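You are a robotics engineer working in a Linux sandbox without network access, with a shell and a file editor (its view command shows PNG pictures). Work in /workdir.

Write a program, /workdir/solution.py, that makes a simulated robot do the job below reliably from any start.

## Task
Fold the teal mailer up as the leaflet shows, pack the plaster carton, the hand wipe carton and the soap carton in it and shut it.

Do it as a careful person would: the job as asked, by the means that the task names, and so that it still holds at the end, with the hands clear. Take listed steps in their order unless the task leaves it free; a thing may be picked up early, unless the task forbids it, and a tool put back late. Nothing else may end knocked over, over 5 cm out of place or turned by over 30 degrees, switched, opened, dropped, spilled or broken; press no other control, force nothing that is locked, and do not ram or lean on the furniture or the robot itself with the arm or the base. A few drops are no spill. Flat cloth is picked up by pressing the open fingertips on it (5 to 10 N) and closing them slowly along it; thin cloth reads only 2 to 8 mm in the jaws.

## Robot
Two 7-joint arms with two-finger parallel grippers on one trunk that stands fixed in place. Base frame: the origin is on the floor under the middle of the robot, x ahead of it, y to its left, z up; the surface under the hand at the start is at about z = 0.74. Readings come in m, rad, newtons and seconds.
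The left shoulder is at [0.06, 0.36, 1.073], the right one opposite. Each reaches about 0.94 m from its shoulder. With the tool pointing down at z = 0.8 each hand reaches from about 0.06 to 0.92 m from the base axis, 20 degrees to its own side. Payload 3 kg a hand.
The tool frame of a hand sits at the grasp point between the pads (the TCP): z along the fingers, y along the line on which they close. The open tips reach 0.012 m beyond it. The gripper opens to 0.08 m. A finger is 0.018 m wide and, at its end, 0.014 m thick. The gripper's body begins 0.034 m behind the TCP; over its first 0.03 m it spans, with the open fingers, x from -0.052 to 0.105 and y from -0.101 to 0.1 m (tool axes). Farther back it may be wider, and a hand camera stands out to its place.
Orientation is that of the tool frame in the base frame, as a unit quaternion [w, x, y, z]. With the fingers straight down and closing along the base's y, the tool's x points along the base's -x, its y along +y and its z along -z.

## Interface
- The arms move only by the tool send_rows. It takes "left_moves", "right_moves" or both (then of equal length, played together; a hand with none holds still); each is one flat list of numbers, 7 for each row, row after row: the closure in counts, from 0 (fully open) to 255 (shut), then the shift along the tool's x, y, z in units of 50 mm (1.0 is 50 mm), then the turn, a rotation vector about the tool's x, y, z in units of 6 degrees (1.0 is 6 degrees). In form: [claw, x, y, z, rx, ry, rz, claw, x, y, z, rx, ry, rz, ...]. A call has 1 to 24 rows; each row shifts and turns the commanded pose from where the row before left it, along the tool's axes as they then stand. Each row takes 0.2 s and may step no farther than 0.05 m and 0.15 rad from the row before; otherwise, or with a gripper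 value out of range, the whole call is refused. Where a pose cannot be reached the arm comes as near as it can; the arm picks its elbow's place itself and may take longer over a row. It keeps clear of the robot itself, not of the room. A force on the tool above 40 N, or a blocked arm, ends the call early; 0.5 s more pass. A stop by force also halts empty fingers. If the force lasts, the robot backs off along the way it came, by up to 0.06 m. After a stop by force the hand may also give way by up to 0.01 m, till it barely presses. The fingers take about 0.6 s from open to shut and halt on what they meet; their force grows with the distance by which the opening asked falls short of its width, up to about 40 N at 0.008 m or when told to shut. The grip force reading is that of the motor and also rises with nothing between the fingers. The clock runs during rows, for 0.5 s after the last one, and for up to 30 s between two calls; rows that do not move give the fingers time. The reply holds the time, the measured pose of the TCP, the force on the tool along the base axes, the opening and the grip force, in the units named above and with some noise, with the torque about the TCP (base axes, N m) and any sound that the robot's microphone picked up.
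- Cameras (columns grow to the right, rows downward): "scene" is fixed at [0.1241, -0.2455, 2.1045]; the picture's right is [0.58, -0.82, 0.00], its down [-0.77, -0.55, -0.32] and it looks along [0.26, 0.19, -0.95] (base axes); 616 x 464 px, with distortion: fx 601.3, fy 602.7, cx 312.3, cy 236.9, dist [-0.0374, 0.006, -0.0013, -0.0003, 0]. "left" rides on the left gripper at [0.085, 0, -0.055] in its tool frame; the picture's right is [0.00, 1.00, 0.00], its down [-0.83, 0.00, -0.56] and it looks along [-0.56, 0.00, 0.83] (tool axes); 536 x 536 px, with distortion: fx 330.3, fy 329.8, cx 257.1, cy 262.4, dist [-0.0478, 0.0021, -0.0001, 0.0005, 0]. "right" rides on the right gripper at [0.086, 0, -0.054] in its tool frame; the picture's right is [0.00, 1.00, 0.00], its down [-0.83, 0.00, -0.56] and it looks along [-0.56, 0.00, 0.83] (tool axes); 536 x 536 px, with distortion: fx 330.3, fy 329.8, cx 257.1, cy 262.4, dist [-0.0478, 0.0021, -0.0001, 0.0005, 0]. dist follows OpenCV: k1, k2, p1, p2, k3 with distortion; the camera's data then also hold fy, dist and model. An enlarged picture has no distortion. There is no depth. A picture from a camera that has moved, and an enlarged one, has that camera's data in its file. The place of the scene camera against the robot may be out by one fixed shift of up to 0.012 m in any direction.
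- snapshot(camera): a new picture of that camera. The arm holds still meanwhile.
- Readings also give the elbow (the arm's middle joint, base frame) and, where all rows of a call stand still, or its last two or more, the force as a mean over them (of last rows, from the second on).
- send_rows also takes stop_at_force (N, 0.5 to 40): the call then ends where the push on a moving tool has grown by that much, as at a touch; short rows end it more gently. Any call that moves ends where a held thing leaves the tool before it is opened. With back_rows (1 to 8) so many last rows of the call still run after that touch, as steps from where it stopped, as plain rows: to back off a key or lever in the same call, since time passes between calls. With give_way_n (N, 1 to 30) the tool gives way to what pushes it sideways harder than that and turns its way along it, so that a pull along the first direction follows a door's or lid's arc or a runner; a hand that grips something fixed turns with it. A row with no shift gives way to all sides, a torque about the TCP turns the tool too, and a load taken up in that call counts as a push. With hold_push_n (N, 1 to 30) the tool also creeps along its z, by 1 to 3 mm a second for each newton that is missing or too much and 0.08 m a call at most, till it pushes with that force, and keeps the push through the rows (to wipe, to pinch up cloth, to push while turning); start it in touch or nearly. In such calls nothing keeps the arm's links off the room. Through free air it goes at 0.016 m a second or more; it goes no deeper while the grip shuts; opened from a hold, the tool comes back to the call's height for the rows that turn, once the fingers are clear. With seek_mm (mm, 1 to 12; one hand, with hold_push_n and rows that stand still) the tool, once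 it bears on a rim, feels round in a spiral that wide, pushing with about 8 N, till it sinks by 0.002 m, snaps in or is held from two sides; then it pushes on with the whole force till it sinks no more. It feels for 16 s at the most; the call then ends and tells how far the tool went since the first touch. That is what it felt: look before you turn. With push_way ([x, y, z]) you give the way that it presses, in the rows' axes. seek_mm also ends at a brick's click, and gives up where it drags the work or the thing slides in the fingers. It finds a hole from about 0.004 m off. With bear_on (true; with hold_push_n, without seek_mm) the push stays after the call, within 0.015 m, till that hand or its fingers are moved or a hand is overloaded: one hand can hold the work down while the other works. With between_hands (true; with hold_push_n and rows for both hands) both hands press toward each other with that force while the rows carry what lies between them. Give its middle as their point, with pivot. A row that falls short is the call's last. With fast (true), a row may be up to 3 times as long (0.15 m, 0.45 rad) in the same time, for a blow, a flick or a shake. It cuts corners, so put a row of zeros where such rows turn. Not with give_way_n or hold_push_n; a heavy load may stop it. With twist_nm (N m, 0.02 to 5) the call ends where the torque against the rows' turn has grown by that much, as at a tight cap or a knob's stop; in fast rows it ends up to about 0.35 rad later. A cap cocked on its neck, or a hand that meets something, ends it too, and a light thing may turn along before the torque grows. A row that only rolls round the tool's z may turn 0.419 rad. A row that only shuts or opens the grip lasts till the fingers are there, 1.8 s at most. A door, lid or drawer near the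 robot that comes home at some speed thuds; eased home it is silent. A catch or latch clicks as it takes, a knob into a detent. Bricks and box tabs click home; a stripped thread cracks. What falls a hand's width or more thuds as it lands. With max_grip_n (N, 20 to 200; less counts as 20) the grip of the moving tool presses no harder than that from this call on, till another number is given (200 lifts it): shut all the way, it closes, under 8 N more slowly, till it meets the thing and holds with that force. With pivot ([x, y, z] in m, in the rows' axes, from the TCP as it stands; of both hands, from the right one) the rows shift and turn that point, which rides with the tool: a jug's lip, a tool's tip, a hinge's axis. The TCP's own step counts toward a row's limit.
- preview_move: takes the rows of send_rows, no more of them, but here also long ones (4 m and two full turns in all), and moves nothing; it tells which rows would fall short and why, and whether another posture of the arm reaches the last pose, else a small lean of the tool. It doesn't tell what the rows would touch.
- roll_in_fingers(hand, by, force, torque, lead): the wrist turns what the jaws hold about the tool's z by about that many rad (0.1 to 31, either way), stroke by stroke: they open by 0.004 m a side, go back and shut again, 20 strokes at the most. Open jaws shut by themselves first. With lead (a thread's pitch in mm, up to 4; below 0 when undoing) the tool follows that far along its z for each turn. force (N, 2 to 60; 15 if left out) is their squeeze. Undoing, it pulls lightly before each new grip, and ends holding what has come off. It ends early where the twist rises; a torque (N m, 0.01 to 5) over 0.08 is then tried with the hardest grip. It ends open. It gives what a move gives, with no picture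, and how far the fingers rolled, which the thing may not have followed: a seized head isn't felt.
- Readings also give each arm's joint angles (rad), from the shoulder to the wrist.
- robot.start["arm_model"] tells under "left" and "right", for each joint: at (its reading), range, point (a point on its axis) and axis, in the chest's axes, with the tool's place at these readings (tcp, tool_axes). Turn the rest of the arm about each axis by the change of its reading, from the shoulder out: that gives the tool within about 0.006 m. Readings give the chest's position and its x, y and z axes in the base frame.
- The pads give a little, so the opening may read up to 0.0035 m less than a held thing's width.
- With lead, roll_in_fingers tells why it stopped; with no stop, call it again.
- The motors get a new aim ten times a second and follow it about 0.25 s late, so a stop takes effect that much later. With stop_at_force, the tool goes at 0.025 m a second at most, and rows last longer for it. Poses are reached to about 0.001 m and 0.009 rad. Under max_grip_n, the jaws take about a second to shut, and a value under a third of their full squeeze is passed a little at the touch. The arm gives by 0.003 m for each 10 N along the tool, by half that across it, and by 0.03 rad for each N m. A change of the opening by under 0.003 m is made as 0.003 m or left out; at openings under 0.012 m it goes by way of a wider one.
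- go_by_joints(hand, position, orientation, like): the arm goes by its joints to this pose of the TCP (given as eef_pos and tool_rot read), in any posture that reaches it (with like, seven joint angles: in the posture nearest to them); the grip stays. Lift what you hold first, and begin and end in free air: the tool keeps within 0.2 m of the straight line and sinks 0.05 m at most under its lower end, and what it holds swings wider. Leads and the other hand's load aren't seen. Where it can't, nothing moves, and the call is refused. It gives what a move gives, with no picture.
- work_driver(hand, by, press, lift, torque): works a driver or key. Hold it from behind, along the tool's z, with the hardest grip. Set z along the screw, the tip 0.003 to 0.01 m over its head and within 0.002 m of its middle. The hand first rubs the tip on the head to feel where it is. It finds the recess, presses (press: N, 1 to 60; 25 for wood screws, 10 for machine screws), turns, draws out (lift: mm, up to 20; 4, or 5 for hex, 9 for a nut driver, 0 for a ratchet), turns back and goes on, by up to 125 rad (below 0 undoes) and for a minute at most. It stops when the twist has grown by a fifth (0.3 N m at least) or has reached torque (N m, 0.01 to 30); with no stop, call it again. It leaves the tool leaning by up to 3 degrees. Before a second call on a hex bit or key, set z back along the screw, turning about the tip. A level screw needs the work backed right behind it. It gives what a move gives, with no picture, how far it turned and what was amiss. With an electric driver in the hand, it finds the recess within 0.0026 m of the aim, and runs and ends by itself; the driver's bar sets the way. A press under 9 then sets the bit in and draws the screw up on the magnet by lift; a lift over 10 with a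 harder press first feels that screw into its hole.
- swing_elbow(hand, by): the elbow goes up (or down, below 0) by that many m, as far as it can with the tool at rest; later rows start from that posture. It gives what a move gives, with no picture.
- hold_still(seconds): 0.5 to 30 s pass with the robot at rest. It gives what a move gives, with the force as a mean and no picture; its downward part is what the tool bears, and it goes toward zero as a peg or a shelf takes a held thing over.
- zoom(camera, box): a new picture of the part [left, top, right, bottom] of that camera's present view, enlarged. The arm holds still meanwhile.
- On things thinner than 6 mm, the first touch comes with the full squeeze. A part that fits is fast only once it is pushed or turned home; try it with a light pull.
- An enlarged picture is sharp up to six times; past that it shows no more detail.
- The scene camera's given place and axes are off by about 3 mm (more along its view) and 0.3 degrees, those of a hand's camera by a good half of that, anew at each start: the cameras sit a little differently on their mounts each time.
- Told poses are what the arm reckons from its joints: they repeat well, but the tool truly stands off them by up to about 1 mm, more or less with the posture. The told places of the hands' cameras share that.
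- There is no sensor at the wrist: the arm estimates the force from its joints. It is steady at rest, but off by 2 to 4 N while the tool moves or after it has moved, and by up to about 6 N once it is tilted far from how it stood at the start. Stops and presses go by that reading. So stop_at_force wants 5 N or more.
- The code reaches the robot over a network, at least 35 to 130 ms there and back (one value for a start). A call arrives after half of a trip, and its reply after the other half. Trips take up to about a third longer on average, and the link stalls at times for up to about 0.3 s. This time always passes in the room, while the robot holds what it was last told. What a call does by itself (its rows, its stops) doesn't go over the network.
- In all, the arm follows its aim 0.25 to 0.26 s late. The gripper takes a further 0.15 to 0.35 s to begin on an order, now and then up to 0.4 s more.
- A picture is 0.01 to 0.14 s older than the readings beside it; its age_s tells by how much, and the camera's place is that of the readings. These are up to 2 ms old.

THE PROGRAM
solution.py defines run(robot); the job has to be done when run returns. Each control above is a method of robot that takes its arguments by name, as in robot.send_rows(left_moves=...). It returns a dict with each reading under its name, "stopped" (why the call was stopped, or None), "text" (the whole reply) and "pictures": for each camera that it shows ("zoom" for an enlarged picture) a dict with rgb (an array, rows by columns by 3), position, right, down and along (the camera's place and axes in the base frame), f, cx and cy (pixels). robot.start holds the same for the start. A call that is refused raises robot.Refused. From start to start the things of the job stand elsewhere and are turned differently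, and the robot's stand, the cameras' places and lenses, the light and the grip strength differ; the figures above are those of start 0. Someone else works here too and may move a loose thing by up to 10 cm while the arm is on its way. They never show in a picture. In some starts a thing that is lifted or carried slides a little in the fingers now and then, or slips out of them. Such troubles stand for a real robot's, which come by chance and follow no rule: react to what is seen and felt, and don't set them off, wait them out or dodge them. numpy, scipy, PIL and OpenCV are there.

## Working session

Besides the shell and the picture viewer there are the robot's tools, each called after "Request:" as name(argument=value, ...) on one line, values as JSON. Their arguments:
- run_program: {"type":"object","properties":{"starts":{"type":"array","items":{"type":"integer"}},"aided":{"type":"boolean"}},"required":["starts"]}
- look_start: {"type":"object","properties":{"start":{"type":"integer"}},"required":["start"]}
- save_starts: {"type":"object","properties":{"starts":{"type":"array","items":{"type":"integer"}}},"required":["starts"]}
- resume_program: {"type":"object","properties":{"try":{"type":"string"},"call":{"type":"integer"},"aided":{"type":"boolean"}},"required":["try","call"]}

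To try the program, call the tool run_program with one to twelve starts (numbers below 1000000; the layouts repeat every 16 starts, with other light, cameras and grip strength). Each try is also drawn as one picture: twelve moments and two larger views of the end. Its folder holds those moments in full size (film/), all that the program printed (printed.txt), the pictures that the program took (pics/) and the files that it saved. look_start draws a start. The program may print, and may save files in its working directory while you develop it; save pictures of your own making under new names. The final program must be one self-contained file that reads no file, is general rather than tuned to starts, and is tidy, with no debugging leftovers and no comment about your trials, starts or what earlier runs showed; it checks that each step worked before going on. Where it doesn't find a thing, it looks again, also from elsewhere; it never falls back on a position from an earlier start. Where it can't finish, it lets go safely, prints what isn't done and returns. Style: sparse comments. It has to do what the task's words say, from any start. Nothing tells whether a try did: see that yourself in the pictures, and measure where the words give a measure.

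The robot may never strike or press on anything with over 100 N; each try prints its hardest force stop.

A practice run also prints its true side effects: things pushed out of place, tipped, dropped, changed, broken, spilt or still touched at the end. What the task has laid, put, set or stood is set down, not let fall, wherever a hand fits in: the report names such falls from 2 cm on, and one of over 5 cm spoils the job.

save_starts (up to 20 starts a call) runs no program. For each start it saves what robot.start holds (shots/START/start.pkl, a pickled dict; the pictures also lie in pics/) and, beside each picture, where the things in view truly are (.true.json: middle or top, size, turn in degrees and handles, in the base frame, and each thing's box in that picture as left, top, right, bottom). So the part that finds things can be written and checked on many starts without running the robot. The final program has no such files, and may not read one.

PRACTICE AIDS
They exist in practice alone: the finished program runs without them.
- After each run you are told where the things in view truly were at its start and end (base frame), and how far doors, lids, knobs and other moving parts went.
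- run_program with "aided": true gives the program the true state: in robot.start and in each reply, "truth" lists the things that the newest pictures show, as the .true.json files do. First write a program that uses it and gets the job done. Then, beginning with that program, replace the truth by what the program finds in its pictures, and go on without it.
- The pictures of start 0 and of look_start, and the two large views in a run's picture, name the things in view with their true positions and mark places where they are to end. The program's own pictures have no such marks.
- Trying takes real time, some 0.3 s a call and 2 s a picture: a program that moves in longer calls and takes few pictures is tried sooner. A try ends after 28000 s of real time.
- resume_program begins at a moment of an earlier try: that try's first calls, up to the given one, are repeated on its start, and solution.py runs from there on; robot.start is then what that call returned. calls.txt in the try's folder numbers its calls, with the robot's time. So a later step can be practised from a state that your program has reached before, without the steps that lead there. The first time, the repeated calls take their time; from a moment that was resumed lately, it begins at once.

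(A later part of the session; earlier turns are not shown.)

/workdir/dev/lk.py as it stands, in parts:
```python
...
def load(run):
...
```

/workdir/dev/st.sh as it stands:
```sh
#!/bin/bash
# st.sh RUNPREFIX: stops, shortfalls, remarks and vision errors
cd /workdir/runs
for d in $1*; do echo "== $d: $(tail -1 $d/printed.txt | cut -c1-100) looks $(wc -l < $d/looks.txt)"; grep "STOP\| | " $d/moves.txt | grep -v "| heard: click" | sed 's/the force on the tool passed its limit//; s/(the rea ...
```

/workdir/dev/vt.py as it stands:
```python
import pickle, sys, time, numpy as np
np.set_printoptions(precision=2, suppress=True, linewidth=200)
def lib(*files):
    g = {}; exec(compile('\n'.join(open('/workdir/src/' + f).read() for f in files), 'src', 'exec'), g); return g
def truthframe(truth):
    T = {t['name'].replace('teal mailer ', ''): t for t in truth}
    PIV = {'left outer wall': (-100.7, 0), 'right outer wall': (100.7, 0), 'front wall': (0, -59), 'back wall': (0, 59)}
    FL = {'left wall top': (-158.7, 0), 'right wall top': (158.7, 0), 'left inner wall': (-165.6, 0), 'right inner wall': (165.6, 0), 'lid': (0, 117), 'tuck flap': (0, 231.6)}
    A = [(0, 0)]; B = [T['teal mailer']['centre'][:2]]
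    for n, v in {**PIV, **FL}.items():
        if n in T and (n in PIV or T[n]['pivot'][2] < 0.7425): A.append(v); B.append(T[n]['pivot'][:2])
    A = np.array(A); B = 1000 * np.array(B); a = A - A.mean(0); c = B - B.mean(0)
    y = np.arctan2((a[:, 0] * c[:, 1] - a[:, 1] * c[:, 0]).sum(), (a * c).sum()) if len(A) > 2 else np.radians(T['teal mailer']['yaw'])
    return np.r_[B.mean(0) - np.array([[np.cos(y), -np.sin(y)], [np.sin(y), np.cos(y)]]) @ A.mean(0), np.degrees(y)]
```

Request:
run_program(starts=[2,3,15], aided=true)

```text
start 2: the program ran to its end; ended at 761 s after 371 calls; force stops 0; side effects: none; picture: runs/085_start2/film.png
truly, at the start (base frame, m): teal mailer middle [0.531, -0.167, 0.741], turned 8.0 degrees; plaster carton middle [0.41, -0.396, 0.748], turned -55.0 degrees; teal mailer inside top [0.531, -0.163, 0.743], turned 8.0 degrees; hand wipe carton middle [0.604, -0.377, 0.748], turned -104.0 degrees; soap carton middle [0.355, 0.201, 0.748], turned 92.0 degrees; teal mailer tuck flap middle [0.497, 0.088, 0.741], turned to -0.0 degrees (shut 90.0, open 0.0); teal mailer lid middle [0.508, 0.006, 0.741], turned to -0.0 degrees (shut 90.0, open 0.0); teal mailer left lid wing middle [0.398, -0.007, 0.741], turned to 0.0 degrees (shut 90.0, open 0.0); teal mailer right lid wing middle [0.618, 0.022, 0.741], turned to 0.0 degrees (shut 90.0, open 0.0); teal mailer back wall middle [0.52, -0.079, 0.741], turned to -0.0 degrees (shut 90.0, open 0.0); teal mailer front wall middle [0.543, -0.254, 0.741], turned to 0.0 degrees (shut 90.0, open 0.0); teal mailer left back ear middle [0.397, -0.097, 0.741], turned to 0.0 degrees (shut 90.0, open 0.0); teal mailer left front ear middle [0.42, -0.269, 0.741], turned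 to -0.0 degrees (shut 90.0, open 0.0); teal mailer right back ear middle [0.642, -0.064, 0.741], turned to 0.0 degrees (shut 90.0, open 0.0); teal mailer right front ear middle [0.665, -0.236, 0.741], turned to -0.0 degrees (shut 90.0, open 0.0); teal mailer left outer wall middle [0.403, -0.184, 0.741], turned to -0.0 degrees (shut 90.0, open 0.0)
truly, at the end (base frame, m): teal mailer middle [0.509, -0.031, 0.741], turned -20.0 degrees; teal mailer left wall top middle [0.417, 0.001, 0.8], turned to 89.6 degrees (shut 90.0, open 0.0); teal mailer lid middle [0.509, -0.031, 0.798], turned to 90.8 degrees (shut 90.0, open 0.0); teal mailer front wall middle [0.489, -0.087, 0.77], turned to 89.2 degrees (shut 90.0, open 0.0); teal mailer tuck flap middle [0.49, -0.085, 0.77], turned to 88.8 degrees (shut 90.0, open 0.0); teal mailer right wall top middle [0.601, -0.064, 0.8], turned to 87.5 degrees (shut 90.0, open 0.0); teal mailer back wall middle [0.529, 0.024, 0.771], turned to 91.2 degrees (shut 90.0, open 0.0); teal mailer left back ear middle [0.428, 0.032, 0.769], turned to 89.5 degrees (shut 90.0, open 0.0); teal mailer left lid wing middle [0.426, -0.002, 0.776], turned to 92.7 degrees (shut 90.0, open 0.0); teal mailer left inner wall middle [0.421, 0.0, 0.771], turned to 89.7 degrees (shut 90.0, open 0.0); teal mailer left outer wall middle [0.414, 0.002, 0.771], turned to 89.5 degrees (shut 90.0, open 0.0); teal mailer right lid wing middle [0.593, -0.061, 0.776], turned to 91.1 degrees (shut 90.0, open 0.0); teal mailer right inner wall middle [0.598, -0.063, 0.771], turned to 91.8 degrees (shut 90.0, open 0.0); teal mailer right outer wall middle [0.604, -0.065, 0.771], turned to 89.5 degrees (shut 90.0, open 0.0); mailer leaflet middle [0.864, 0.028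, 0.873], turned -88.0 degrees
truly, parts that move: teal mailer tuck flap turns from 90 (shut) to 0 (open) degrees: -0 at the start, -0 to 115.8 on the way, 88.8 at the end; teal mailer lid turns from 90 (shut) to 0 (open) degrees: -0 at the start, -46.1 to 90.8 on the way, 90.8 at the end; teal mailer left lid wing turns from 90 (shut) to 0 (open) degrees: 0 at the start, 0 to 157.2 on the way, 92.7 at the end; teal mailer right lid wing turns from 90 (shut) to 0 (open) degrees: 0 at the start, 0 to 154.4 on the way, 91.1 at the end; teal mailer back wall turns from 90 (shut) to 0 (open) degrees: -0 at the start, -0.4 to 133.1 on the way, 91.2 at the end; teal mailer front wall turns from 90 (shut) to 0 (open) degrees: 0 at the start, 0 to 147.9 on the way, 89.2 at the end; teal mailer left back ear turns from 90 (shut) to 0 (open) degrees: 0 at the start, 0 to 150 on the way, 89.5 at the end; teal mailer left front ear turns from 90 (shut) to 0 (open) degrees: -0 at the start, -32 to 150.2 on the way, 89.5 at the end
done

start 3: the program ran to its end; ended at 1046 s after 487 calls; force stops 1, the hardest at 40 N; side effects: none; picture: runs/085_start3/film.png
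truly, at the start (base frame, m): teal mailer middle [0.466, -0.084, 0.741], turned -95.0 degrees; plaster carton middle [0.374, -0.377, 0.748], turned -62.0 degrees; teal mailer inside top [0.47, -0.084, 0.743], turned -95.0 degrees; hand wipe carton middle [0.607, -0.408, 0.748], turned 44.0 degrees; soap carton middle [0.61, 0.153, 0.748], turned -102.0 degrees; teal mailer left outer wall middle [0.478, 0.046, 0.741], turned to -0.0 degrees (shut 90.0, open 0.0); teal mailer left wall top middle [0.481, 0.078, 0.741], turned to 0.0 degrees (shut 90.0, open 0.0); teal mailer left inner wall middle [0.484, 0.11, 0.741], turned to 0.0 degrees (shut 90.0, open 0.0); teal mailer left back ear middle [0.564, 0.031, 0.741], turned to 0.0 degrees (shut 90.0, open 0.0); teal mailer left front ear middle [0.391, 0.047, 0.741], turned to -0.0 degrees (shut 90.0, open 0.0); teal mailer back wall middle [0.554, -0.092, 0.741], turned to -0.0 degrees (shut 90.0, open 0.0); teal mailer front wall middle [0.379, -0.076, 0.741], turned to 0.0 degrees (shut 90.0, open 0.0); teal mailer left lid wing middle [0.651, 0.01, 0.741], turned to 0.0 degrees (shut 90.0, open 0.0); teal mailer lid middle [0.64, -0.1, 0.741], turned to -0.0 degrees (shut 90.0, open 0.0); teal mailer right inner wall middle [0.448, -0.277, 0.741], turned to 0.0 degrees (shut 90.0, open 0.0); teal mailer right outer wall middle [0.454, -0.213, 0.741], turned to -0.0 degrees (shut 90.0, open 0.0)
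truly, at the end (base frame, m): teal mailer middle [0.513, -0.166, 0.741], turned -21.0 degrees; plaster carton middle [0.43, -0.458, 0.748], turned 179.0 degrees; teal mailer inside top [0.515, -0.162, 0.743], turned -21.0 degrees; hand wipe carton middle [0.607, -0.374, 0.748], turned 45.0 degrees; soap carton middle [0.61, 0.2, 0.748], turned 0.0 degrees; teal mailer tuck flap middle [0.559, -0.047, 0.92], turned to 46.1 degrees (shut 90.0, open 0.0); teal mailer left lid wing middle [0.447, -0.027, 0.847], turned to -1.0 degrees (shut 90.0, open 0.0); teal mailer lid middle [0.551, -0.067, 0.846], turned to -13.5 degrees (shut 90.0, open 0.0); teal mailer front wall middle [0.491, -0.223, 0.77], turned to 84.6 degrees (shut 90.0, open 0.0); teal mailer left back ear middle [0.435, -0.091, 0.776], turned to 85.9 degrees (shut 90.0, open 0.0); teal mailer right lid wing middle [0.654, -0.106, 0.848], turned to 0.0 degrees (shut 90.0, open 0.0); teal mailer right inner wall middle [0.615, -0.205, 0.801], turned to 69.1 degrees (shut 90.0, open 0.0); teal mailer left front ear middle [0.407, -0.163, 0.772], turned to 84.9 degrees (shut 90.0, open 0.0); teal mailer back wall middle [0.537, -0.103, 0.769], turned to 73.0 degrees (shut 90.0, open 0.0); teal mailer right front ear middle [0.593, -0.234, 0.772], turned to 86.7 degrees (shut 90.0, open 0.0); teal mailer right wall top middle [0.641, -0.215, 0.79], turned to 43.7 degrees (shut 90.0, open 0.0)
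truly, parts that move: teal mailer left outer wall turns from 90 (shut) to 0 (open) degrees: -0 at the start, -0.1 to 1.5 on the way, 0 at the end; teal mailer left wall top turns from 90 (shut) to 0 (open) degrees: 0 at the start, -0.4 to 0 on the way, -0 at the end; teal mailer left inner wall turns from 90 (shut) to 0 (open) degrees: 0 at the start, 0 to 0.5 on the way, 0.1 at the end; teal mailer left back ear turns from 90 (shut) to 0 (open) degrees: 0 at the start, 0 to 150.6 on the way, 85.9 at the end; teal mailer left front ear turns from 90 (shut) to 0 (open) degrees: -0 at the start, -33.2 to 148.6 on the way, 84.9 at the end; teal mailer back wall turns from 90 (shut) to 0 (open) degrees: -0 at the start, -0.3 to 131.7 on the way, 73 at the end; teal mailer front wall turns from 90 (shut) to 0 (open) degrees: 0 at the start, 0 to 148.2 on the way, 84.6 at the end; teal mailer left lid wing turns from 90 (shut) to 0 (open) degrees: 0 at the start, -1.8 to 0.1 on the way, -1 at the end
locking the right side wall: the left hand fell short
locking the right side wall: the left hand fell short
locking the right side wall: the left hand fell short
trouble: locking the right side wall
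locking the right side wall: the left hand fell short
locking the right side wall: the left hand fell short
locking the right side wall: the left hand fell short
trouble: locking the right side wall
locking the right side wall: the left hand fell short
while letting go: the left hand fell short
locking the right side wall: the left hand fell short
while letting go: the left hand fell short
trouble: locking the right side wall
not done: folding the mailer up, packing the cartons, shutting the mailer

start 15: the program ran to its end; ended at 810 s after 402 calls; force stops 1, the hardest at 40 N; side effects: none; picture: runs/085_start15/film.png
truly, at the start (base frame, m): teal mailer middle [0.655, 0.027, 0.741], turned 85.0 degrees; plaster carton middle [0.376, -0.29, 0.748], turned -79.0 degrees; teal mailer inside top [0.651, 0.027, 0.743], turned 85.0 degrees; hand wipe carton middle [0.555, -0.274, 0.748], turned -132.0 degrees; soap carton middle [0.409, 0.231, 0.748], turned 110.0 degrees; teal mailer right back ear middle [0.58, 0.158, 0.741], turned to 0.0 degrees (shut 90.0, open 0.0); teal mailer right wall top middle [0.67, 0.188, 0.741], turned to 0.0 degrees (shut 90.0, open 0.0); teal mailer right outer wall middle [0.667, 0.156, 0.741], turned to -0.0 degrees (shut 90.0, open 0.0); teal mailer right inner wall middle [0.673, 0.22, 0.741], turned to 0.0 degrees (shut 90.0, open 0.0); teal mailer right lid wing middle [0.491, 0.153, 0.741], turned to 0.0 degrees (shut 90.0, open 0.0); teal mailer right front ear middle [0.753, 0.142, 0.741], turned to -0.0 degrees (shut 90.0, open 0.0); teal mailer back wall middle [0.568, 0.035, 0.741], turned to -0.0 degrees (shut 90.0, open 0.0); teal mailer lid middle [0.482, 0.043, 0.741], turned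 to -0.0 degrees (shut 90.0, open 0.0); teal mailer left inner wall middle [0.638, -0.167, 0.741], turned to 0.0 degrees (shut 90.0, open 0.0); teal mailer front wall middle [0.743, 0.019, 0.741], turned to 0.0 degrees (shut 90.0, open 0.0); teal mailer left wall top middle [0.641, -0.135, 0.741], turned to 0.0 degrees (shut 90.0, open 0.0)
truly, at the end (base frame, m): teal mailer left wall top middle [0.422, 0.002, 0.8], turned to 89.6 degrees (shut 90.0, open 0.0); teal mailer lid middle [0.514, -0.032, 0.797], turned to 91.2 degrees (shut 90.0, open 0.0); teal mailer front wall middle [0.493, -0.088, 0.77], turned to 89.2 degrees (shut 90.0, open 0.0); teal mailer tuck flap middle [0.494, -0.085, 0.769], turned to 88.3 degrees (shut 90.0, open 0.0); teal mailer back wall middle [0.534, 0.022, 0.771], turned to 91.1 degrees (shut 90.0, open 0.0); teal mailer left back ear middle [0.434, 0.032, 0.769], turned to 89.5 degrees (shut 90.0, open 0.0); teal mailer right wall top middle [0.605, -0.067, 0.8], turned to 89.0 degrees (shut 90.0, open 0.0); teal mailer left lid wing middle [0.43, -0.001, 0.776], turned to 90.9 degrees (shut 90.0, open 0.0); teal mailer left inner wall middle [0.426, 0.001, 0.771], turned to 89.7 degrees (shut 90.0, open 0.0); teal mailer left outer wall middle [0.419, 0.003, 0.771], turned to 89.5 degrees (shut 90.0, open 0.0); teal mailer right lid wing middle [0.597, -0.064, 0.776], turned to 90.6 degrees (shut 90.0, open 0.0); teal mailer right inner wall middle [0.602, -0.065, 0.771], turned to 90.3 degrees (shut 90.0, open 0.0); teal mailer right outer wall middle [0.608, -0.068, 0.771], turned to 89.5 degrees (shut 90.0, open 0.0)
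truly, parts that move: teal mailer right back ear turns from 90 (shut) to 0 (open) degrees: 0 at the start, 0 to 144.1 on the way, 89.5 at the end; teal mailer right wall top turns from 90 (shut) to 0 (open) degrees: 0 at the start, -0.1 to 93.3 on the way, 89 at the end; teal mailer right outer wall turns from 90 (shut) to 0 (open) degrees: -0 at the start, -0 to 90.4 on the way, 89.5 at the end; teal mailer right inner wall turns from 90 (shut) to 0 (open) degrees: 0 at the start, 0 to 109.1 on the way, 90.3 at the end; teal mailer right lid wing turns from 90 (shut) to 0 (open) degrees: 0 at the start, 0 to 154 on the way, 90.6 at the end; teal mailer right front ear turns from 90 (shut) to 0 (open) degrees: -0 at the start, -27.9 to 151.3 on the way, 89.5 at the end; teal mailer back wall turns from 90 (shut) to 0 (open) degrees: -0 at the start, -0.4 to 131.9 on the way, 91.1 at the end; teal mailer lid turns from 90 (shut) to 0 (open) degrees: -0 at the start, -45.6 to 91.2 on the way, 91.2 at the end
done
```

```bash
cd /workdir; cat runs/085_start3/looks.txt | cut -c1-200; W=230 bash dev/st.sh 085 | head -40
```

```text
look@49 t75 (467 -84 264.9)  q0.95 1s ERR [-0.1  0.6] 0.2 
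look@67 t121 (504 -159 338.9) ri=3 q0.94 4s ERR [0.9 0.5] 0.3 
look@85 t153 (505 -160 339.2) T=58 q0.95 3s ERR [0.9 0.6] 0.3 
look@100 t182 (503 -164 338.9) F=16 q0.94 2s ERR [0.7 0.7] 0.2 
look@113 t210 (504 -164 339.1) F=86 rfe=-15 lfe=-15 q0.95 3s ERR [0.9 0.8] 0.3 
look@127 t238 (505 -163 338.9) B=32 T=46 q0.94 5s ERR [0.9 0.3] 0.2 
look@139 t271 (505 -164 338.3) B=72 L=-21 T=32 q0.95 4s ERR [1.2 1. ] 0.2 
look@151 t295 (531 -109 -89.5) B=68 T=-2 q0.87 5s ERR [-0.2  0.5] 0.3 T-35
look@168 t338 (531 -108 -89.0) rfe=86 rbe=82 q0.89 6s ERR [0.2 0.2] 0.2 T-35
look@189 t390 (531 -107 -88.7) lfe=85 lbe=86 li=4 q0.90 8s ERR [-0.3  0.6] 0.2 T-36
look@204 t420 (532 -107 -88.2) T=-8 ro=38 ri=3 li=0 q0.90 5s ERR [ 0.1 -0.2] 0.8 T-41
look@210 t437 (532 -107 -88.3)  q0.92 4s ERR [ 0.1 -0.3] 0.7 T-43
look@217 t453 (532 -107 -88.3)  q0.91 7s ERR [-0.2 -0.1] 0.7 T-43
look@223 t472 (532 -107 -88.3)  q0.91 3s ERR [ 0.2 -0.3] 0.7 T-43
look@226 t476 (532 -108 -88.3)  q0.91 3s ERR [ 0.4 -0.1] 0.7 T-43
look@229 t481 (532 -108 -88.3)  q0.91 4s ERR [ 0.4 -0. ] 0.7 T-44
look@241 t517 (518 -147 -23.3) F=83 L=-25 T=33 ro=27 q0.93 8s ERR [1.  0.9] 0.1 
look@250 t538 (507 -154 -19.2) B=54 q0.96 5s ERR [1.  0.7] 0.1 
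look@262 t572 (495 -186 -24.8) F=87 B=73 L=-14 ro=12 q0.88 5s ERR [1.1 0.4] -0.0 
look@274 t596 (533 -107 -89.5) B=68 T=-7 q0.88 4s ERR [-0.5  0.2] 0.5 T-39
look@289 t624 (536 -106 -88.8) B=65 T=-16 ro=39 ri=3 q0.90 6s ERR [-0.6  0.6] 0.2 T-48
look@296 t645 (536 -106 -88.8)  q0.90 3s ERR [-0.3  0.8] 0.2 T-51
look@303 t660 (536 -106 -88.8)  q0.90 2s ERR [-0.5  0.7] 0.2 T-51
look@309 t673 (536 -106 -88.8)  q0.91 2s ERR [-0.4  0.8] 0.2 T-51
look@312 t677 (536 -106 -88.8)  q0.91 3s ERR [-0.4  0.9] 0.2 T-51
look@315 t681 (536 -106 -88.8)  q0.91 2s ERR [-0.4  0.9] 0.2 T-51
look@327 t716 (517 -152 -21.9) F=79 L=-18 T=31 rw=-3 ro=28 ri=-0 q0.92 9s ERR [1.  0.8] 0.0 
look@378 t829 (516 -156 -21.5) F=83 B=73 L=-14 T=46 ro=51 ri=113 q0.90 4s ERR [0.4 0.9] 0.3 
look@433 t937 (514 -162 -21.3)  q0.91 4s ERR [0.8 0.6] 0.0 
look@487 t1046 (514 -165 -20.7)  q0.91 7s ERR [0.7 1.3] 0.2 
== 085_start15: done looks 24
163 t335 fold_ears:1145 l[-49 -58  42] e3.2 F[1 1 0] o3 r[179  98  34] e120.4 F[-2  1  1] o9  M[0 1] 0 t0 STOP stopped in row 8 (right hand):  at 40 N 
361 t729 carry:1131 l[ 24 -71  44] e3.6 F[2 3 2] o7 B=89 M[-13 -19] 57 t1 | the left wrist leant on something, up to 5 N
== 085_start2: done looks 23
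341 t699 carry:1131 l[ -5 -75  43] e2.3 F[-1 -1  1] o3 B=89 M[-48 -29] 66 t1 | the left wrist leant on something, up to 5 N
look@125 t246 (508 -141 -18.5) B=74 L=-25 T=21 lw=4 q0.94 4s ERR [0.5 0.7] 0.2 T-9
look@137 t270 (530 -79 -89.7) B=68 L=-21 T=-31 ri=-4 lbe=2 lw=-1 q0.89 4s ERR [-0.1 -0. ] 0.3 T-62
== 085_start3: not done: folding the mailer up, packing the cartons, shutting the mailer looks 30
51 t83 elbows_out:226 l[-177   81   63] e0.3 F[0 1 0] o0 r[179 -81  64] e1.5 F[1 0 0] o0  M[ 0 -1] -0 t0 | right hand out of reach, : row 1
177 t367 fold_ears:1145 l[-152   97   26] e98.4 F[-1  0  0] o0 r[ 50 -61  43] e3.7 F[-1  0  0] o3 B=69 M[ 0 -3] -0 t0 STOP stopped in row 9 (right hand):  at 40 N 
205 t428 hold_tuck:1173 l[-95 146 292] e155.1 F[1 1 1] o60 r[195   2 291] e195.3 F[-1 -1 -1] o0  M[0 0] -1 t0 | left hand out of reach, : row 7 (row 7: the arm is stretched; short by 0.01 m and 0.035 rad)
207 t434 hold_tuck:1173 l[-157  154  280] e171.1 F[1 2 2] o60 r[285 -26 278] e180.2 F[-1 -1  0] o0  M[0 0] -1 t0 | left hand out of reach, : row 9 (row 9: the arm is stretched; short by 0.025 m and 0.052 rad)
211 t443 hold_tuck:1173 l[-98 145 292] e159.7 F[1 2 1] o60 r[195   2 291] e194.6 F[ 0  0 -1] o0  M[0 0] -1 t0 | left hand out of reach, : row 7 (row 7: the arm is stretched; short by 0.012 m and 0.035 rad)
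213 t449 hold_tuck:1173 l[-160  152  279] e176.5 F[-1  1  2] o60 r[285 -27 277] e179.5 F[ 0 -1  0] o0  M[0 0] -1 t0 | left hand out of reach, : row 9 (row 9: the arm is stretched; short by 0.03 m and 0.07 rad)
218 t463 hold_tuck:1173 l[-98 144 292] e162.4 F[0 1 1] o60 r[196   1 290] e195.5 F[ 0 -2 -1] o0  M[0 0] -1 t0 | left hand out of reach, : row 7 (row 7: the arm is stretched; short by 0.014 m and 0.052 rad)
220 t469 hold_tuck:1173 l[-160  151  279] e178.9 F[1 1 0] o60 r[286 -26 278] e181.5 F[ 0 -1  0] o0  M[0 0] -1 t0 | left hand out of reach, : row 9 (row 9: the arm is stretched; short by 0.032 m and 0.07 rad)
290 t633 hold_tuck:1173 l[-95 139 295] e146.1 F[0 1 1] o60 r[197   1 294] e197.8 F[-1 -1  0] o0  M[ 1 -1] -0 t0 | left hand out of reach, : row 7 (row 7: the arm is stretched; short by 0.007 m and 0.035 rad)
292 t640 hold_tuck:1173 l[-152  146  278] e159.0 F[2 1 1] o60 r[286 -27 277] e179.4 F[ 0 -2 -1] o0  M[ 1 -1] -0 t0 | left hand out of reach, : row 9 (row 9: the arm is stretched; short by 0.021 m and 0.035 rad)
297 t650 hold_tuck:1173 l[-98 137 294] e151.1 F[0 2 2] o60 r[195   1 292] e197.1 F[0 0 0] o0  M[ 0 -1] -0 t0 | left hand out of reach, : row 7 (row 7: the arm is stretched; short by 0.01 m and 0.035 rad)
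299 t656 hold_tuck:1173 l[-158  143  278] e167.7 F[ 1 -1 -1] o60 r[285 -27 277] e179.8 F[-1 -3 -1] o0  M[ 0 -1] -0 t0 | left hand out of reach, : row 9 (row 9: the arm is stretched; short by 0.027 m and 0.052 rad)
304 t664 hold_tuck:1173 l[-97 137 293] e150.7 F[0 0 1] o60 r[196   1 292] e196.6 F[-1 -1  0] o0  M[ 0 -1] -0 t0 | left hand out of reach, : row 7 (row 7: the arm is stretched; short by 0.011 m and 0.052 rad)
306 t670 hold_tuck:1173 l[-158  143  280] e168.5 F[0 0 0] o60 r[285 -27 277] e180.3 F[ 0 -3  0] o0  M[ 0 -1] -0 t0 | left hand out of reach, : row 9 (row 9: the arm is stretched; short by 0.028 m and 0.052 rad)
423 t924 roll_side:1197 l[-49  66 220] e34.4 F[-1  0  0] o60 r[ 78  -4 137] e0.9 F[-1  0 -1] o76  M[ 0 -6] 0 t0 | left hand out of reach, : row 2 (row 2: the arm would meet the other arm; short by 0.033 m and 0.0 rad)
426 t928 let_go:239 l[-65  41 256] e63.0 F[-1  1 -1] o80 r[ 78  -4 137] e1.0 F[-1  0 -1] o76  M[ 0 -6] 0 t0 | left hand out of reach, : row 4 (row 4: the arm would meet the other arm; short by 0.008 m and 0.0 rad)
477 t1032 roll_side:1197 l[-49  68 217] e37.1 F[-2  2 -2] o60 r[ 77  -3 138] e2.0 F[-3  1 -1] o76 B=73 M[ 0 -4] 0 t0 | left hand out of reach, : row 1 (row 1: the arm would meet the other arm; short by 0.004 m and 0.0 rad)
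480 t1037 let_go:239 l[-65  43 253] e63.9 F[-1  1  0] o80 r[ 77  -4 138] e2.0 F[-3  1 -1] o76  M[ 0 -4] 0 t0 | left hand out of reach, : row 4 (row 4: the arm would meet the other arm; short by 0.009 m and 0.0 rad)
look@151 t295 (531 -109 -89.5) B=68 T=-2 q0.87 5s ERR [-0.2  0.5] 0.3 T-35
look@168 t338 (531 -108 -89.0) rfe=86 rbe=82 q0.89 6s ERR [0.2 0.2] 0.2 T-35
look@189 t390 (531 -107 -88.7) lfe=85 lbe=86 li=4 q0.90 8s ERR [-0.3  0.6] 0.2 T-36
look@204 t420 (532 -107 -88.2) T=-8 ro=38 ri=3 li=0 q0.90 5s ERR [ 0.1 -0.2] 0.8 T-41
look@210 t437 (532 -107 -88.3)  q0.92 4s ERR [ 0.1 -0.3] 0.7 T-43
look@217 t453 (532 -107 -88.3)  q0.91 7s ERR [-0.2 -0.1] 0.7 T-43
look@223 t472 (532 -107 -88.3)  q0.91 3s ERR [ 0.2 -0.3] 0.7 T-43
look@226 t476 (532 -108 -88.3)  q0.91 3s ERR [ 0.4 -0.1] 0.7 T-43
look@229 t481 (532 -108 -88.3)  q0.91 4s ERR [ 0.4 -0. ] 0.7 T-44
look@274 t596 (533 -107 -89.5) B=68 T=-7 q0.88 4s ERR [-0.5  0.2] 0.5 T-39
look@289 t624 (536 -106 -88.8) B=65 T=-16 ro=39 ri=3 q0.90 6s ERR [-0.6  0.6] 0.2 T-48
look@296 t645 (536 -106 -88.8)  q0.90 3s ERR [-0.3  0.8] 0.2 T-51
look@303 t660 (536 -106 -88.8)  q0.90 2s ERR [-0.5  0.7] 0.2 T-51
look@309 t673 (536 -106 -88.8)  q0.91 2s ERR [-0.4  0.8] 0.2 T-51
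```

```bash
cd /workdir; sed -n '/^15[89] \|^16[0-9] /p' runs/085_start15/moves.txt | cut -c1-260; echo; sed -n '/^17[3-9] \|^18[0-4] /p' runs/085_start3/moves.txt | cut -c1-260; sed -n 1140,1150p solution.py; grep -n "^16[2-4]\b" runs/085_start15/calls.txt | cut -c1-400; cat dev/ov.py
```

```text
158 t320 hold_front:1121 l[-49 -61  42] e1.7 F[1 1 1] o3  M[0 1] 0 t0
159 t321 hold_front:1122 l[-48 -58  42] e3.5 F[-1  0  5] o3 F=90 B=67 M[1 0] 0 t0
160 t326 fold_ears:1145 l[-49 -58  42] e2.9 F[ 0 -1  6] o3 r[ 78 -28  48] e1.3 F[0 0 1] o0 rfe=151 M[-1  2] 1 t0
161 t330 fold_ears:1146 l[-49 -58  42] e3.0 F[ 0 -1  6] o3 r[ 78 -28  48] e1.4 F[0 0 1] o0  M[-1  1] 1 t0
162 t333 fold_ears:1148 l[-49 -58  42] e3.0 F[ 0 -1  6] o3 r[138 -43 118] e0.5 F[-1  1  0] o0 rfe=87 M[0 1] 0 t0
163 t335 fold_ears:1145 l[-49 -58  42] e3.2 F[1 1 0] o3 r[179  98  34] e120.4 F[-2  1  1] o9  M[0 1] 0 t0 STOP stopped in row 8 (right hand): the force on the tool passed its limit at 40 N (the reading
164 t336 fold_ears:1145 l[-49 -58  42] e2.8 F[3 2 8] o3 r[180  98  34] e0.9 F[-2  1  1] o0  M[0 0] 0 t0
165 t337 fold_ears:1145 l[-49 -59  42] e2.8 F[3 2 7] o3 r[183  98  32] e4.5 F[-6  0 10] o0  M[0 0] 0 t0
166 t341 fold_ears:1145 l[-51 -59  41] e1.5 F[0 2 4] o3 r[77 39 55] e1.6 F[1 0 1] o0 rbe=144 B=71 M[-3  0] 0 t0
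167 t345 fold_ears:1146 l[-51 -59  41] e1.5 F[-1  1  4] o3 r[77 39 55] e1.8 F[1 0 1] o0  M[-3  0] 0 t0
168 t348 fold_ears:1148 l[-50 -59  41] e1.3 F[-1  0  5] o3 r[147  47 118] e2.7 F[-2  1  0] o0 rbe=83 B=67 M[-2  0] 0 t0
169 t351 fold_ears:1150 l[-50 -59  41] e1.3 F[0 1 4] o3 r[213 -70 159] e2.7 F[-1  0  1] o0  M[-2  0] 0 t0

173 t354 hold_front:1122 l[-209  -71  159] e1.3 F[-1  0  1] o0 r[ 50 -60  43] e3.5 F[ 0 -2  6] o3 F=90 M[ 0 -2] 0 t0
174 t358 fold_ears:1145 l[-77 -27  47] e1.0 F[-1  1  1] o0 r[ 50 -60  43] e3.5 F[-2 -1  6] o3 lfe=149 M[ 1 -1] -1 t0
175 t363 fold_ears:1146 l[-77 -27  47] e1.1 F[0 1 0] o0 r[ 50 -60  43] e3.5 F[ 0 -2  6] o3  M[ 0 -2] -0 t0
176 t365 fold_ears:1148 l[-137  -44  117] e1.4 F[0 2 1] o0 r[ 50 -60  43] e3.5 F[-1 -2  6] o3 lfe=86 M[ 0 -2] -0 t0
177 t367 fold_ears:1145 l[-152   97   26] e98.4 F[-1  0  0] o0 r[ 50 -61  43] e3.7 F[-1  0  0] o3 B=69 M[ 0 -3] -0 t0 STOP stopped in row 9 (right hand): the force on the tool passed its limit at 40 N (the reading
178 t368 fold_ears:1145 l[-152   98   27] e1.0 F[-1  2 -1] o0 r[ 49 -60  43] e3.6 F[ 0 -5  9] o3  M[-1 -2] 0 t0
179 t370 fold_ears:1145 l[-140  100   27] e1.5 F[-3  2  1] o0 r[ 49 -60  43] e3.5 F[ 0 -4  8] o3 lbe=6 B=71 M[-1 -2] 0 t0
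180 t373 fold_ears:1145 l[-76  42  54] e1.0 F[-1  0  1] o0 r[ 49 -59  43] e3.4 F[-1 -3  9] o3 lbe=151 B=68 M[-1 -1] 0 t0
181 t378 fold_ears:1146 l[-76  42  54] e0.9 F[-1  0  1] o0 r[ 49 -59  43] e3.4 F[ 0 -3  8] o3  M[-1 -1] -0 t0
182 t380 fold_ears:1148 l[-145   50  120] e1.0 F[-2  0 -1] o0 r[ 49 -59  43] e3.4 F[-1 -3  8] o3 lbe=86 M[-1 -1] 0 t0
183 t382 fold_ears:1150 l[-210  -68  160] e1.8 F[-1  0  2] o0 r[ 49 -59  43] e3.4 F[-1 -3  9] o3 B=64 M[-1 -1] 0 t0
184 t384 leave_front:1126 r[ 49 -59  42] e0.9 F[ 0 -1  0] o36 F=87 M[-1 -1] 0 t0
            if self.fold[name, side] > EAR_FOLDED:
                continue
            start = min(self.fold[name, side], 0) - (12 if wall > 0 else 20)
            way = [behind_ear(box, side, wall, wall_angle, a) for a in (*np.arange(start, 91, 15), *range(100, 151, 10))]
            beside = way[0][0] + box.axes @ (side * 45 * (wall > 0), 0, 0), way[0][1]
            self.move({hand: [raised(beside, 70), beside] + way})
            self.arms.dwell(4)
            way = [behind_ear(box, side, wall, wall_angle, a) for a in np.linspace(150, 50, 7)[1:]]
            self.move({hand: way + [raised(way[-1], 70)]})
            self.fold[name, side] = 86
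        self.move({hand: box.pose((side * 210, -70, 160), PLUMB)})
162:162 333.1 s send_rows
163:163 335.1 s send_rows
164:164 336.3 s send_rows
import sys; sys.path.insert(0, '/workdir/dev')
from lk import *
ims = []
for a in sys.argv[1:]:
    if '@' not in a: continue
    run, n = a.split('@'); l, shots, views, prior, true = case(run, int(n)); m = [locate(prior, views)] if 'fit' in sys.argv else []
    ims += [crop(s, v, true, [true] + m, size=500) for s, v in zip(shots, views)]
    if 'mask' in sys.argv:
        for s, v in zip(shots, views):
            d = sketch((m or [true])[0].placed(), v)[0]; w = np.uint8(100 + 100 * v.vote); ims.append(crop(s, v, true, size=500, im=np.dstack([d * 200, w, w])))
sheet(ims, '/workdir/tmp/ov.png', 4 if 'mask' in sys.argv else 2, 500 if 'mask' not in sys.argv else 400)
```

```bash
cd /workdir; export OMP_NUM_THREADS=1; cat dev/lk.py dev/ev.py; python3 dev/ov.py 085_start3@151 085_start2@137 fit mask; python3 - <<'EOF'
import pickle
for r in ('085_start15','085_start3'):
    L=pickle.load(open('runs/%s/log.pkl'%r,'rb'))['looks']; print(r, L[3]['span'], {k:[round(x) for x in v] for k,v in L[3]['cartons'].items()})
EOF
```

```text
import sys, os; sys.path.insert(0, '/workdir/dev')
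from vt import *
from show import sheet
G = lib('a_base.py', 'b_vision.py', 'c_poses.py'); globals().update(G)
def short(n): return n[0].upper() if isinstance(n, str) else 'lr'[n[1] > 0] + ''.join(w[0] for w in n[0].split())
_c = {}
def load(run):
    if run not in _c:
        d = [x for x in os.listdir('/workdir/runs') if x.startswith(run.split('_')[0]) and (('_' not in run) or x.endswith('start' + run.split('_')[1]))][0]
        _c[run] = pickle.load(open('/workdir/runs/%s/log.pkl' % d, 'rb'))
        for l in _c[run]['looks']:
            for f in (l['prior'][3], l['true'][3] if l['true'] else {}):
                for sd in (1, -1):
                    if ('top', sd) in f: f['inner', sd] += f.pop(('top', sd))
                if max(f['inner', 1], f['inner', -1]) > 160: f['front'] = f['back'] = 89.5
    return _c[run]
def case(run, n, zero=False):
    L = load(run); l = [l for l in L['looks'] if l['shots'][-1] == n][0]
    shots = [s for s in L['shots'] if s['n'] in l['shots']]
    views = [View(s['pic'], s['cam'], np.array(l['mounts'][s['cam']]) * (not zero)) for s in shots]
    return l, shots, views, Mailer(Frame(*l['prior'][:3]), l['prior'][3]), l['true'] and Mailer(Frame(*l['true'][:3]), l['true'][3])
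def crop(shot, view, m, overlays=(), size=440, im=None):
    px = view.project(m.rims()); c = (px.min(0) + px.max(0)) / 2; r = (px.max(0) - px.min(0)).max() / 2 + 12; k = size / 2 / r
    im = shot['pic']['rgb'] if im is None else im
    im = cv2.warpAffine(im, np.array([[k, 0, size / 2 - k * c[0]], [0, k, size / 2 - k * c[1]]]), (size, size), flags=cv2.INTER_CUBIC)
    for o, col in zip(overlays, ((255, 0, 0), (255, 255, 0))):
        for p in view.project(carried(o.placed(), *match_edges(o, view, 3)[:2])): cv2.circle(im, tuple(np.int32(16 * (k * (p - c) + size / 2))), 16, col, -1, cv2.LINE_AA, 4)
    return im
if __name__ == '__main__':
    ims = []
    for a in sys.argv[1:]:
        run, n = a.split('@'); l, shots, views, prior, true = case(run, int(n))
        ims += [crop(s, v, true, size=380) for s, v in zip(shots, views)]
    sheet(ims, '/workdir/tmp/lk.png', 4, 380)
"""ev.py RUN.. [next|prev] [zero]: locate against truth."""
import sys; sys.path.insert(0, '/workdir/dev')
from lk import *
from multiprocessing import Pool
cv2.setNumThreads(1)
def one(a):
    run, n, mode, zero = a; l, shots, views, prior, true = case(run, n, zero); LL = load(run)['looks']; k = [x['shots'][-1] for x in LL].index(n)
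    if true is None: return None
    if mode == 'next':
        if k + 1 >= len(LL): return None
        prior = Mailer(true.frame, LL[k + 1]['prior'][3])
    if mode == 'prev':
        if k == 0 or not LL[k - 1]['true']: return None
        prior = Mailer(prior.frame, LL[k - 1]['true'][3])
    t0 = time.time(); m = locate(prior, views); dt = time.time() - t0
    if m is None: return '%s@%d LOST' % (run, n), None
    d = true.frame.local(m.frame.origin)[:2]; dy = wrap(m.frame.yaw - true.frame.yaw); seen = l['true'][4]
    err = {k: m.fold[k] - true.fold[k] for k in m.fold}
    return '%s@%d %.0fs q%s tilt%d e%s %.1f ' % (run, n, dt, '%.2f' % agreement(m, views), l['true'][5], d.round(1), dy) + ' '.join('%s%s%.0f%+.0f' % (short(k), '=' if k in seen else '?', true.fold[k], e) for k, e in err.items() if abs(e) > THR), (*d, dy)
THR = 5.5
if __name__ == '__main__':
    A = sys.argv[1:]; mode = ([a for a in A if a in ('next', 'prev')] + [''])[0]; jobs = []
    for a in A:
        if a[0].isdigit():
            run, _, r = a.partition('@'); lo, _, hi = r.partition('-')
            jobs += [(run, l['shots'][-1], mode, 'zero' in A) for l in load(run)['looks'] if int(lo or 0) <= l['shots'][-1] <= int(hi or lo or 9999)]
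    with Pool(2) as p: R = [r for r in p.map(one, jobs, 1) if r]
    for s, e in R:
        if 'quiet' not in A or e is None or max(map(abs, e[:2])) > 2.2 or abs(e[2]) > 0.8 or '=' in s: print(s)
    E = np.array([e for _, e in R if e is not None]); print(len(R), 'mean', E.mean(0), 'rms', np.sqrt((E ** 2).mean(0)), 'max', abs(E).max(0))
085_start15 (np.float64(-480.0), np.float64(320.0)) {'soap carton': [410, 231, 110], 'plaster carton': [430, -423, 180], 'hand wipe carton': [590, -379, 180]}
085_start3 (np.float64(-530.0), np.float64(268.0)) {'hand wipe carton': [607, -408, 45], 'plaster carton': [433, -458, 180], 'soap carton': [612, 208, 179]}Traceback (most recent call last):
  File "/workdir/dev/ov.py", line 6, in <module>
    run, n = a.split('@'); l, shots, views, prior, true = case(run, int(n)); m = [locate(prior, views)] if 'fit' in sys.argv else []
                                                          ~~~~^^^^^^^^^^^^^
  File "/workdir/dev/lk.py", line 18, in case
    L = load(run); l = [l for l in L['looks'] if l['shots'][-1] == n][0]
  File "/workdir/dev/lk.py", line 9, in load
    d = [x for x in os.listdir('/workdir/runs') if x.startswith(run.split('_')[0]) and (('_' not in run) or x.endswith('start' + run.split('_')[1]))][0]
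        ~~~~~~~~~~~~~~~~~~~~~~~~~~~~~~~~~~~~~~~~~~~~~~~~~~~~~~~~~~~~~~~~~~~~~~~~~~~~~~~~~~~~~~~~~~~~~~~~~~~~~~~~~~~~~~~~~~~~~~~~~~~~~~~~~~~~~~~~~~~~~^^^
IndexError: list index out of range
```

View /workdir/tmp/ov.png

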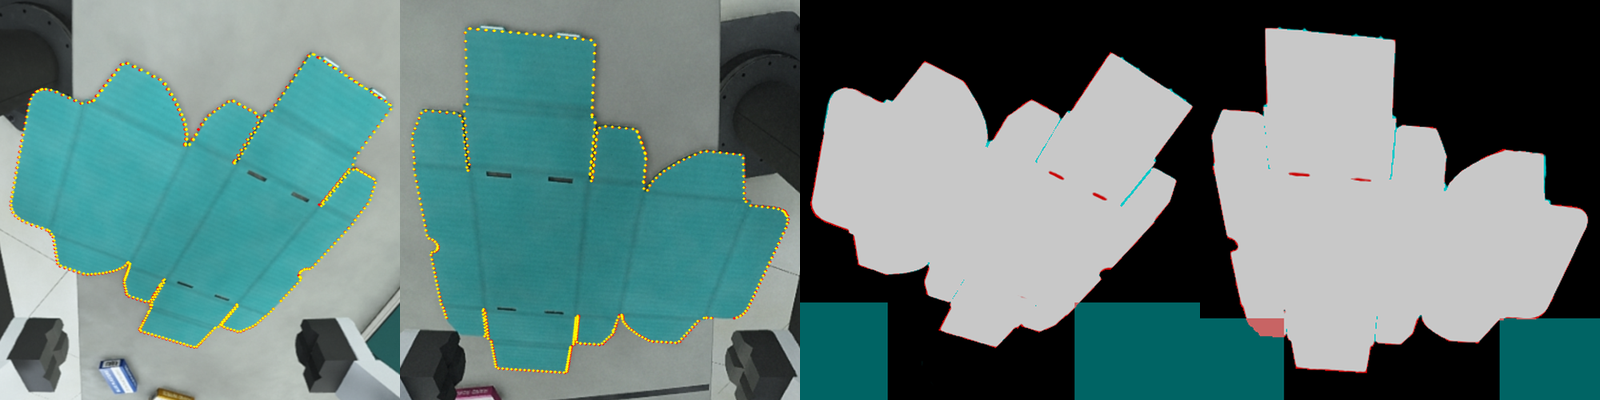

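```bash
cd /workdir; export OMP_NUM_THREADS=1; python3 dev/ov.py 085_3@151 085_2@137 fit mask
```

```text
(no output)
```

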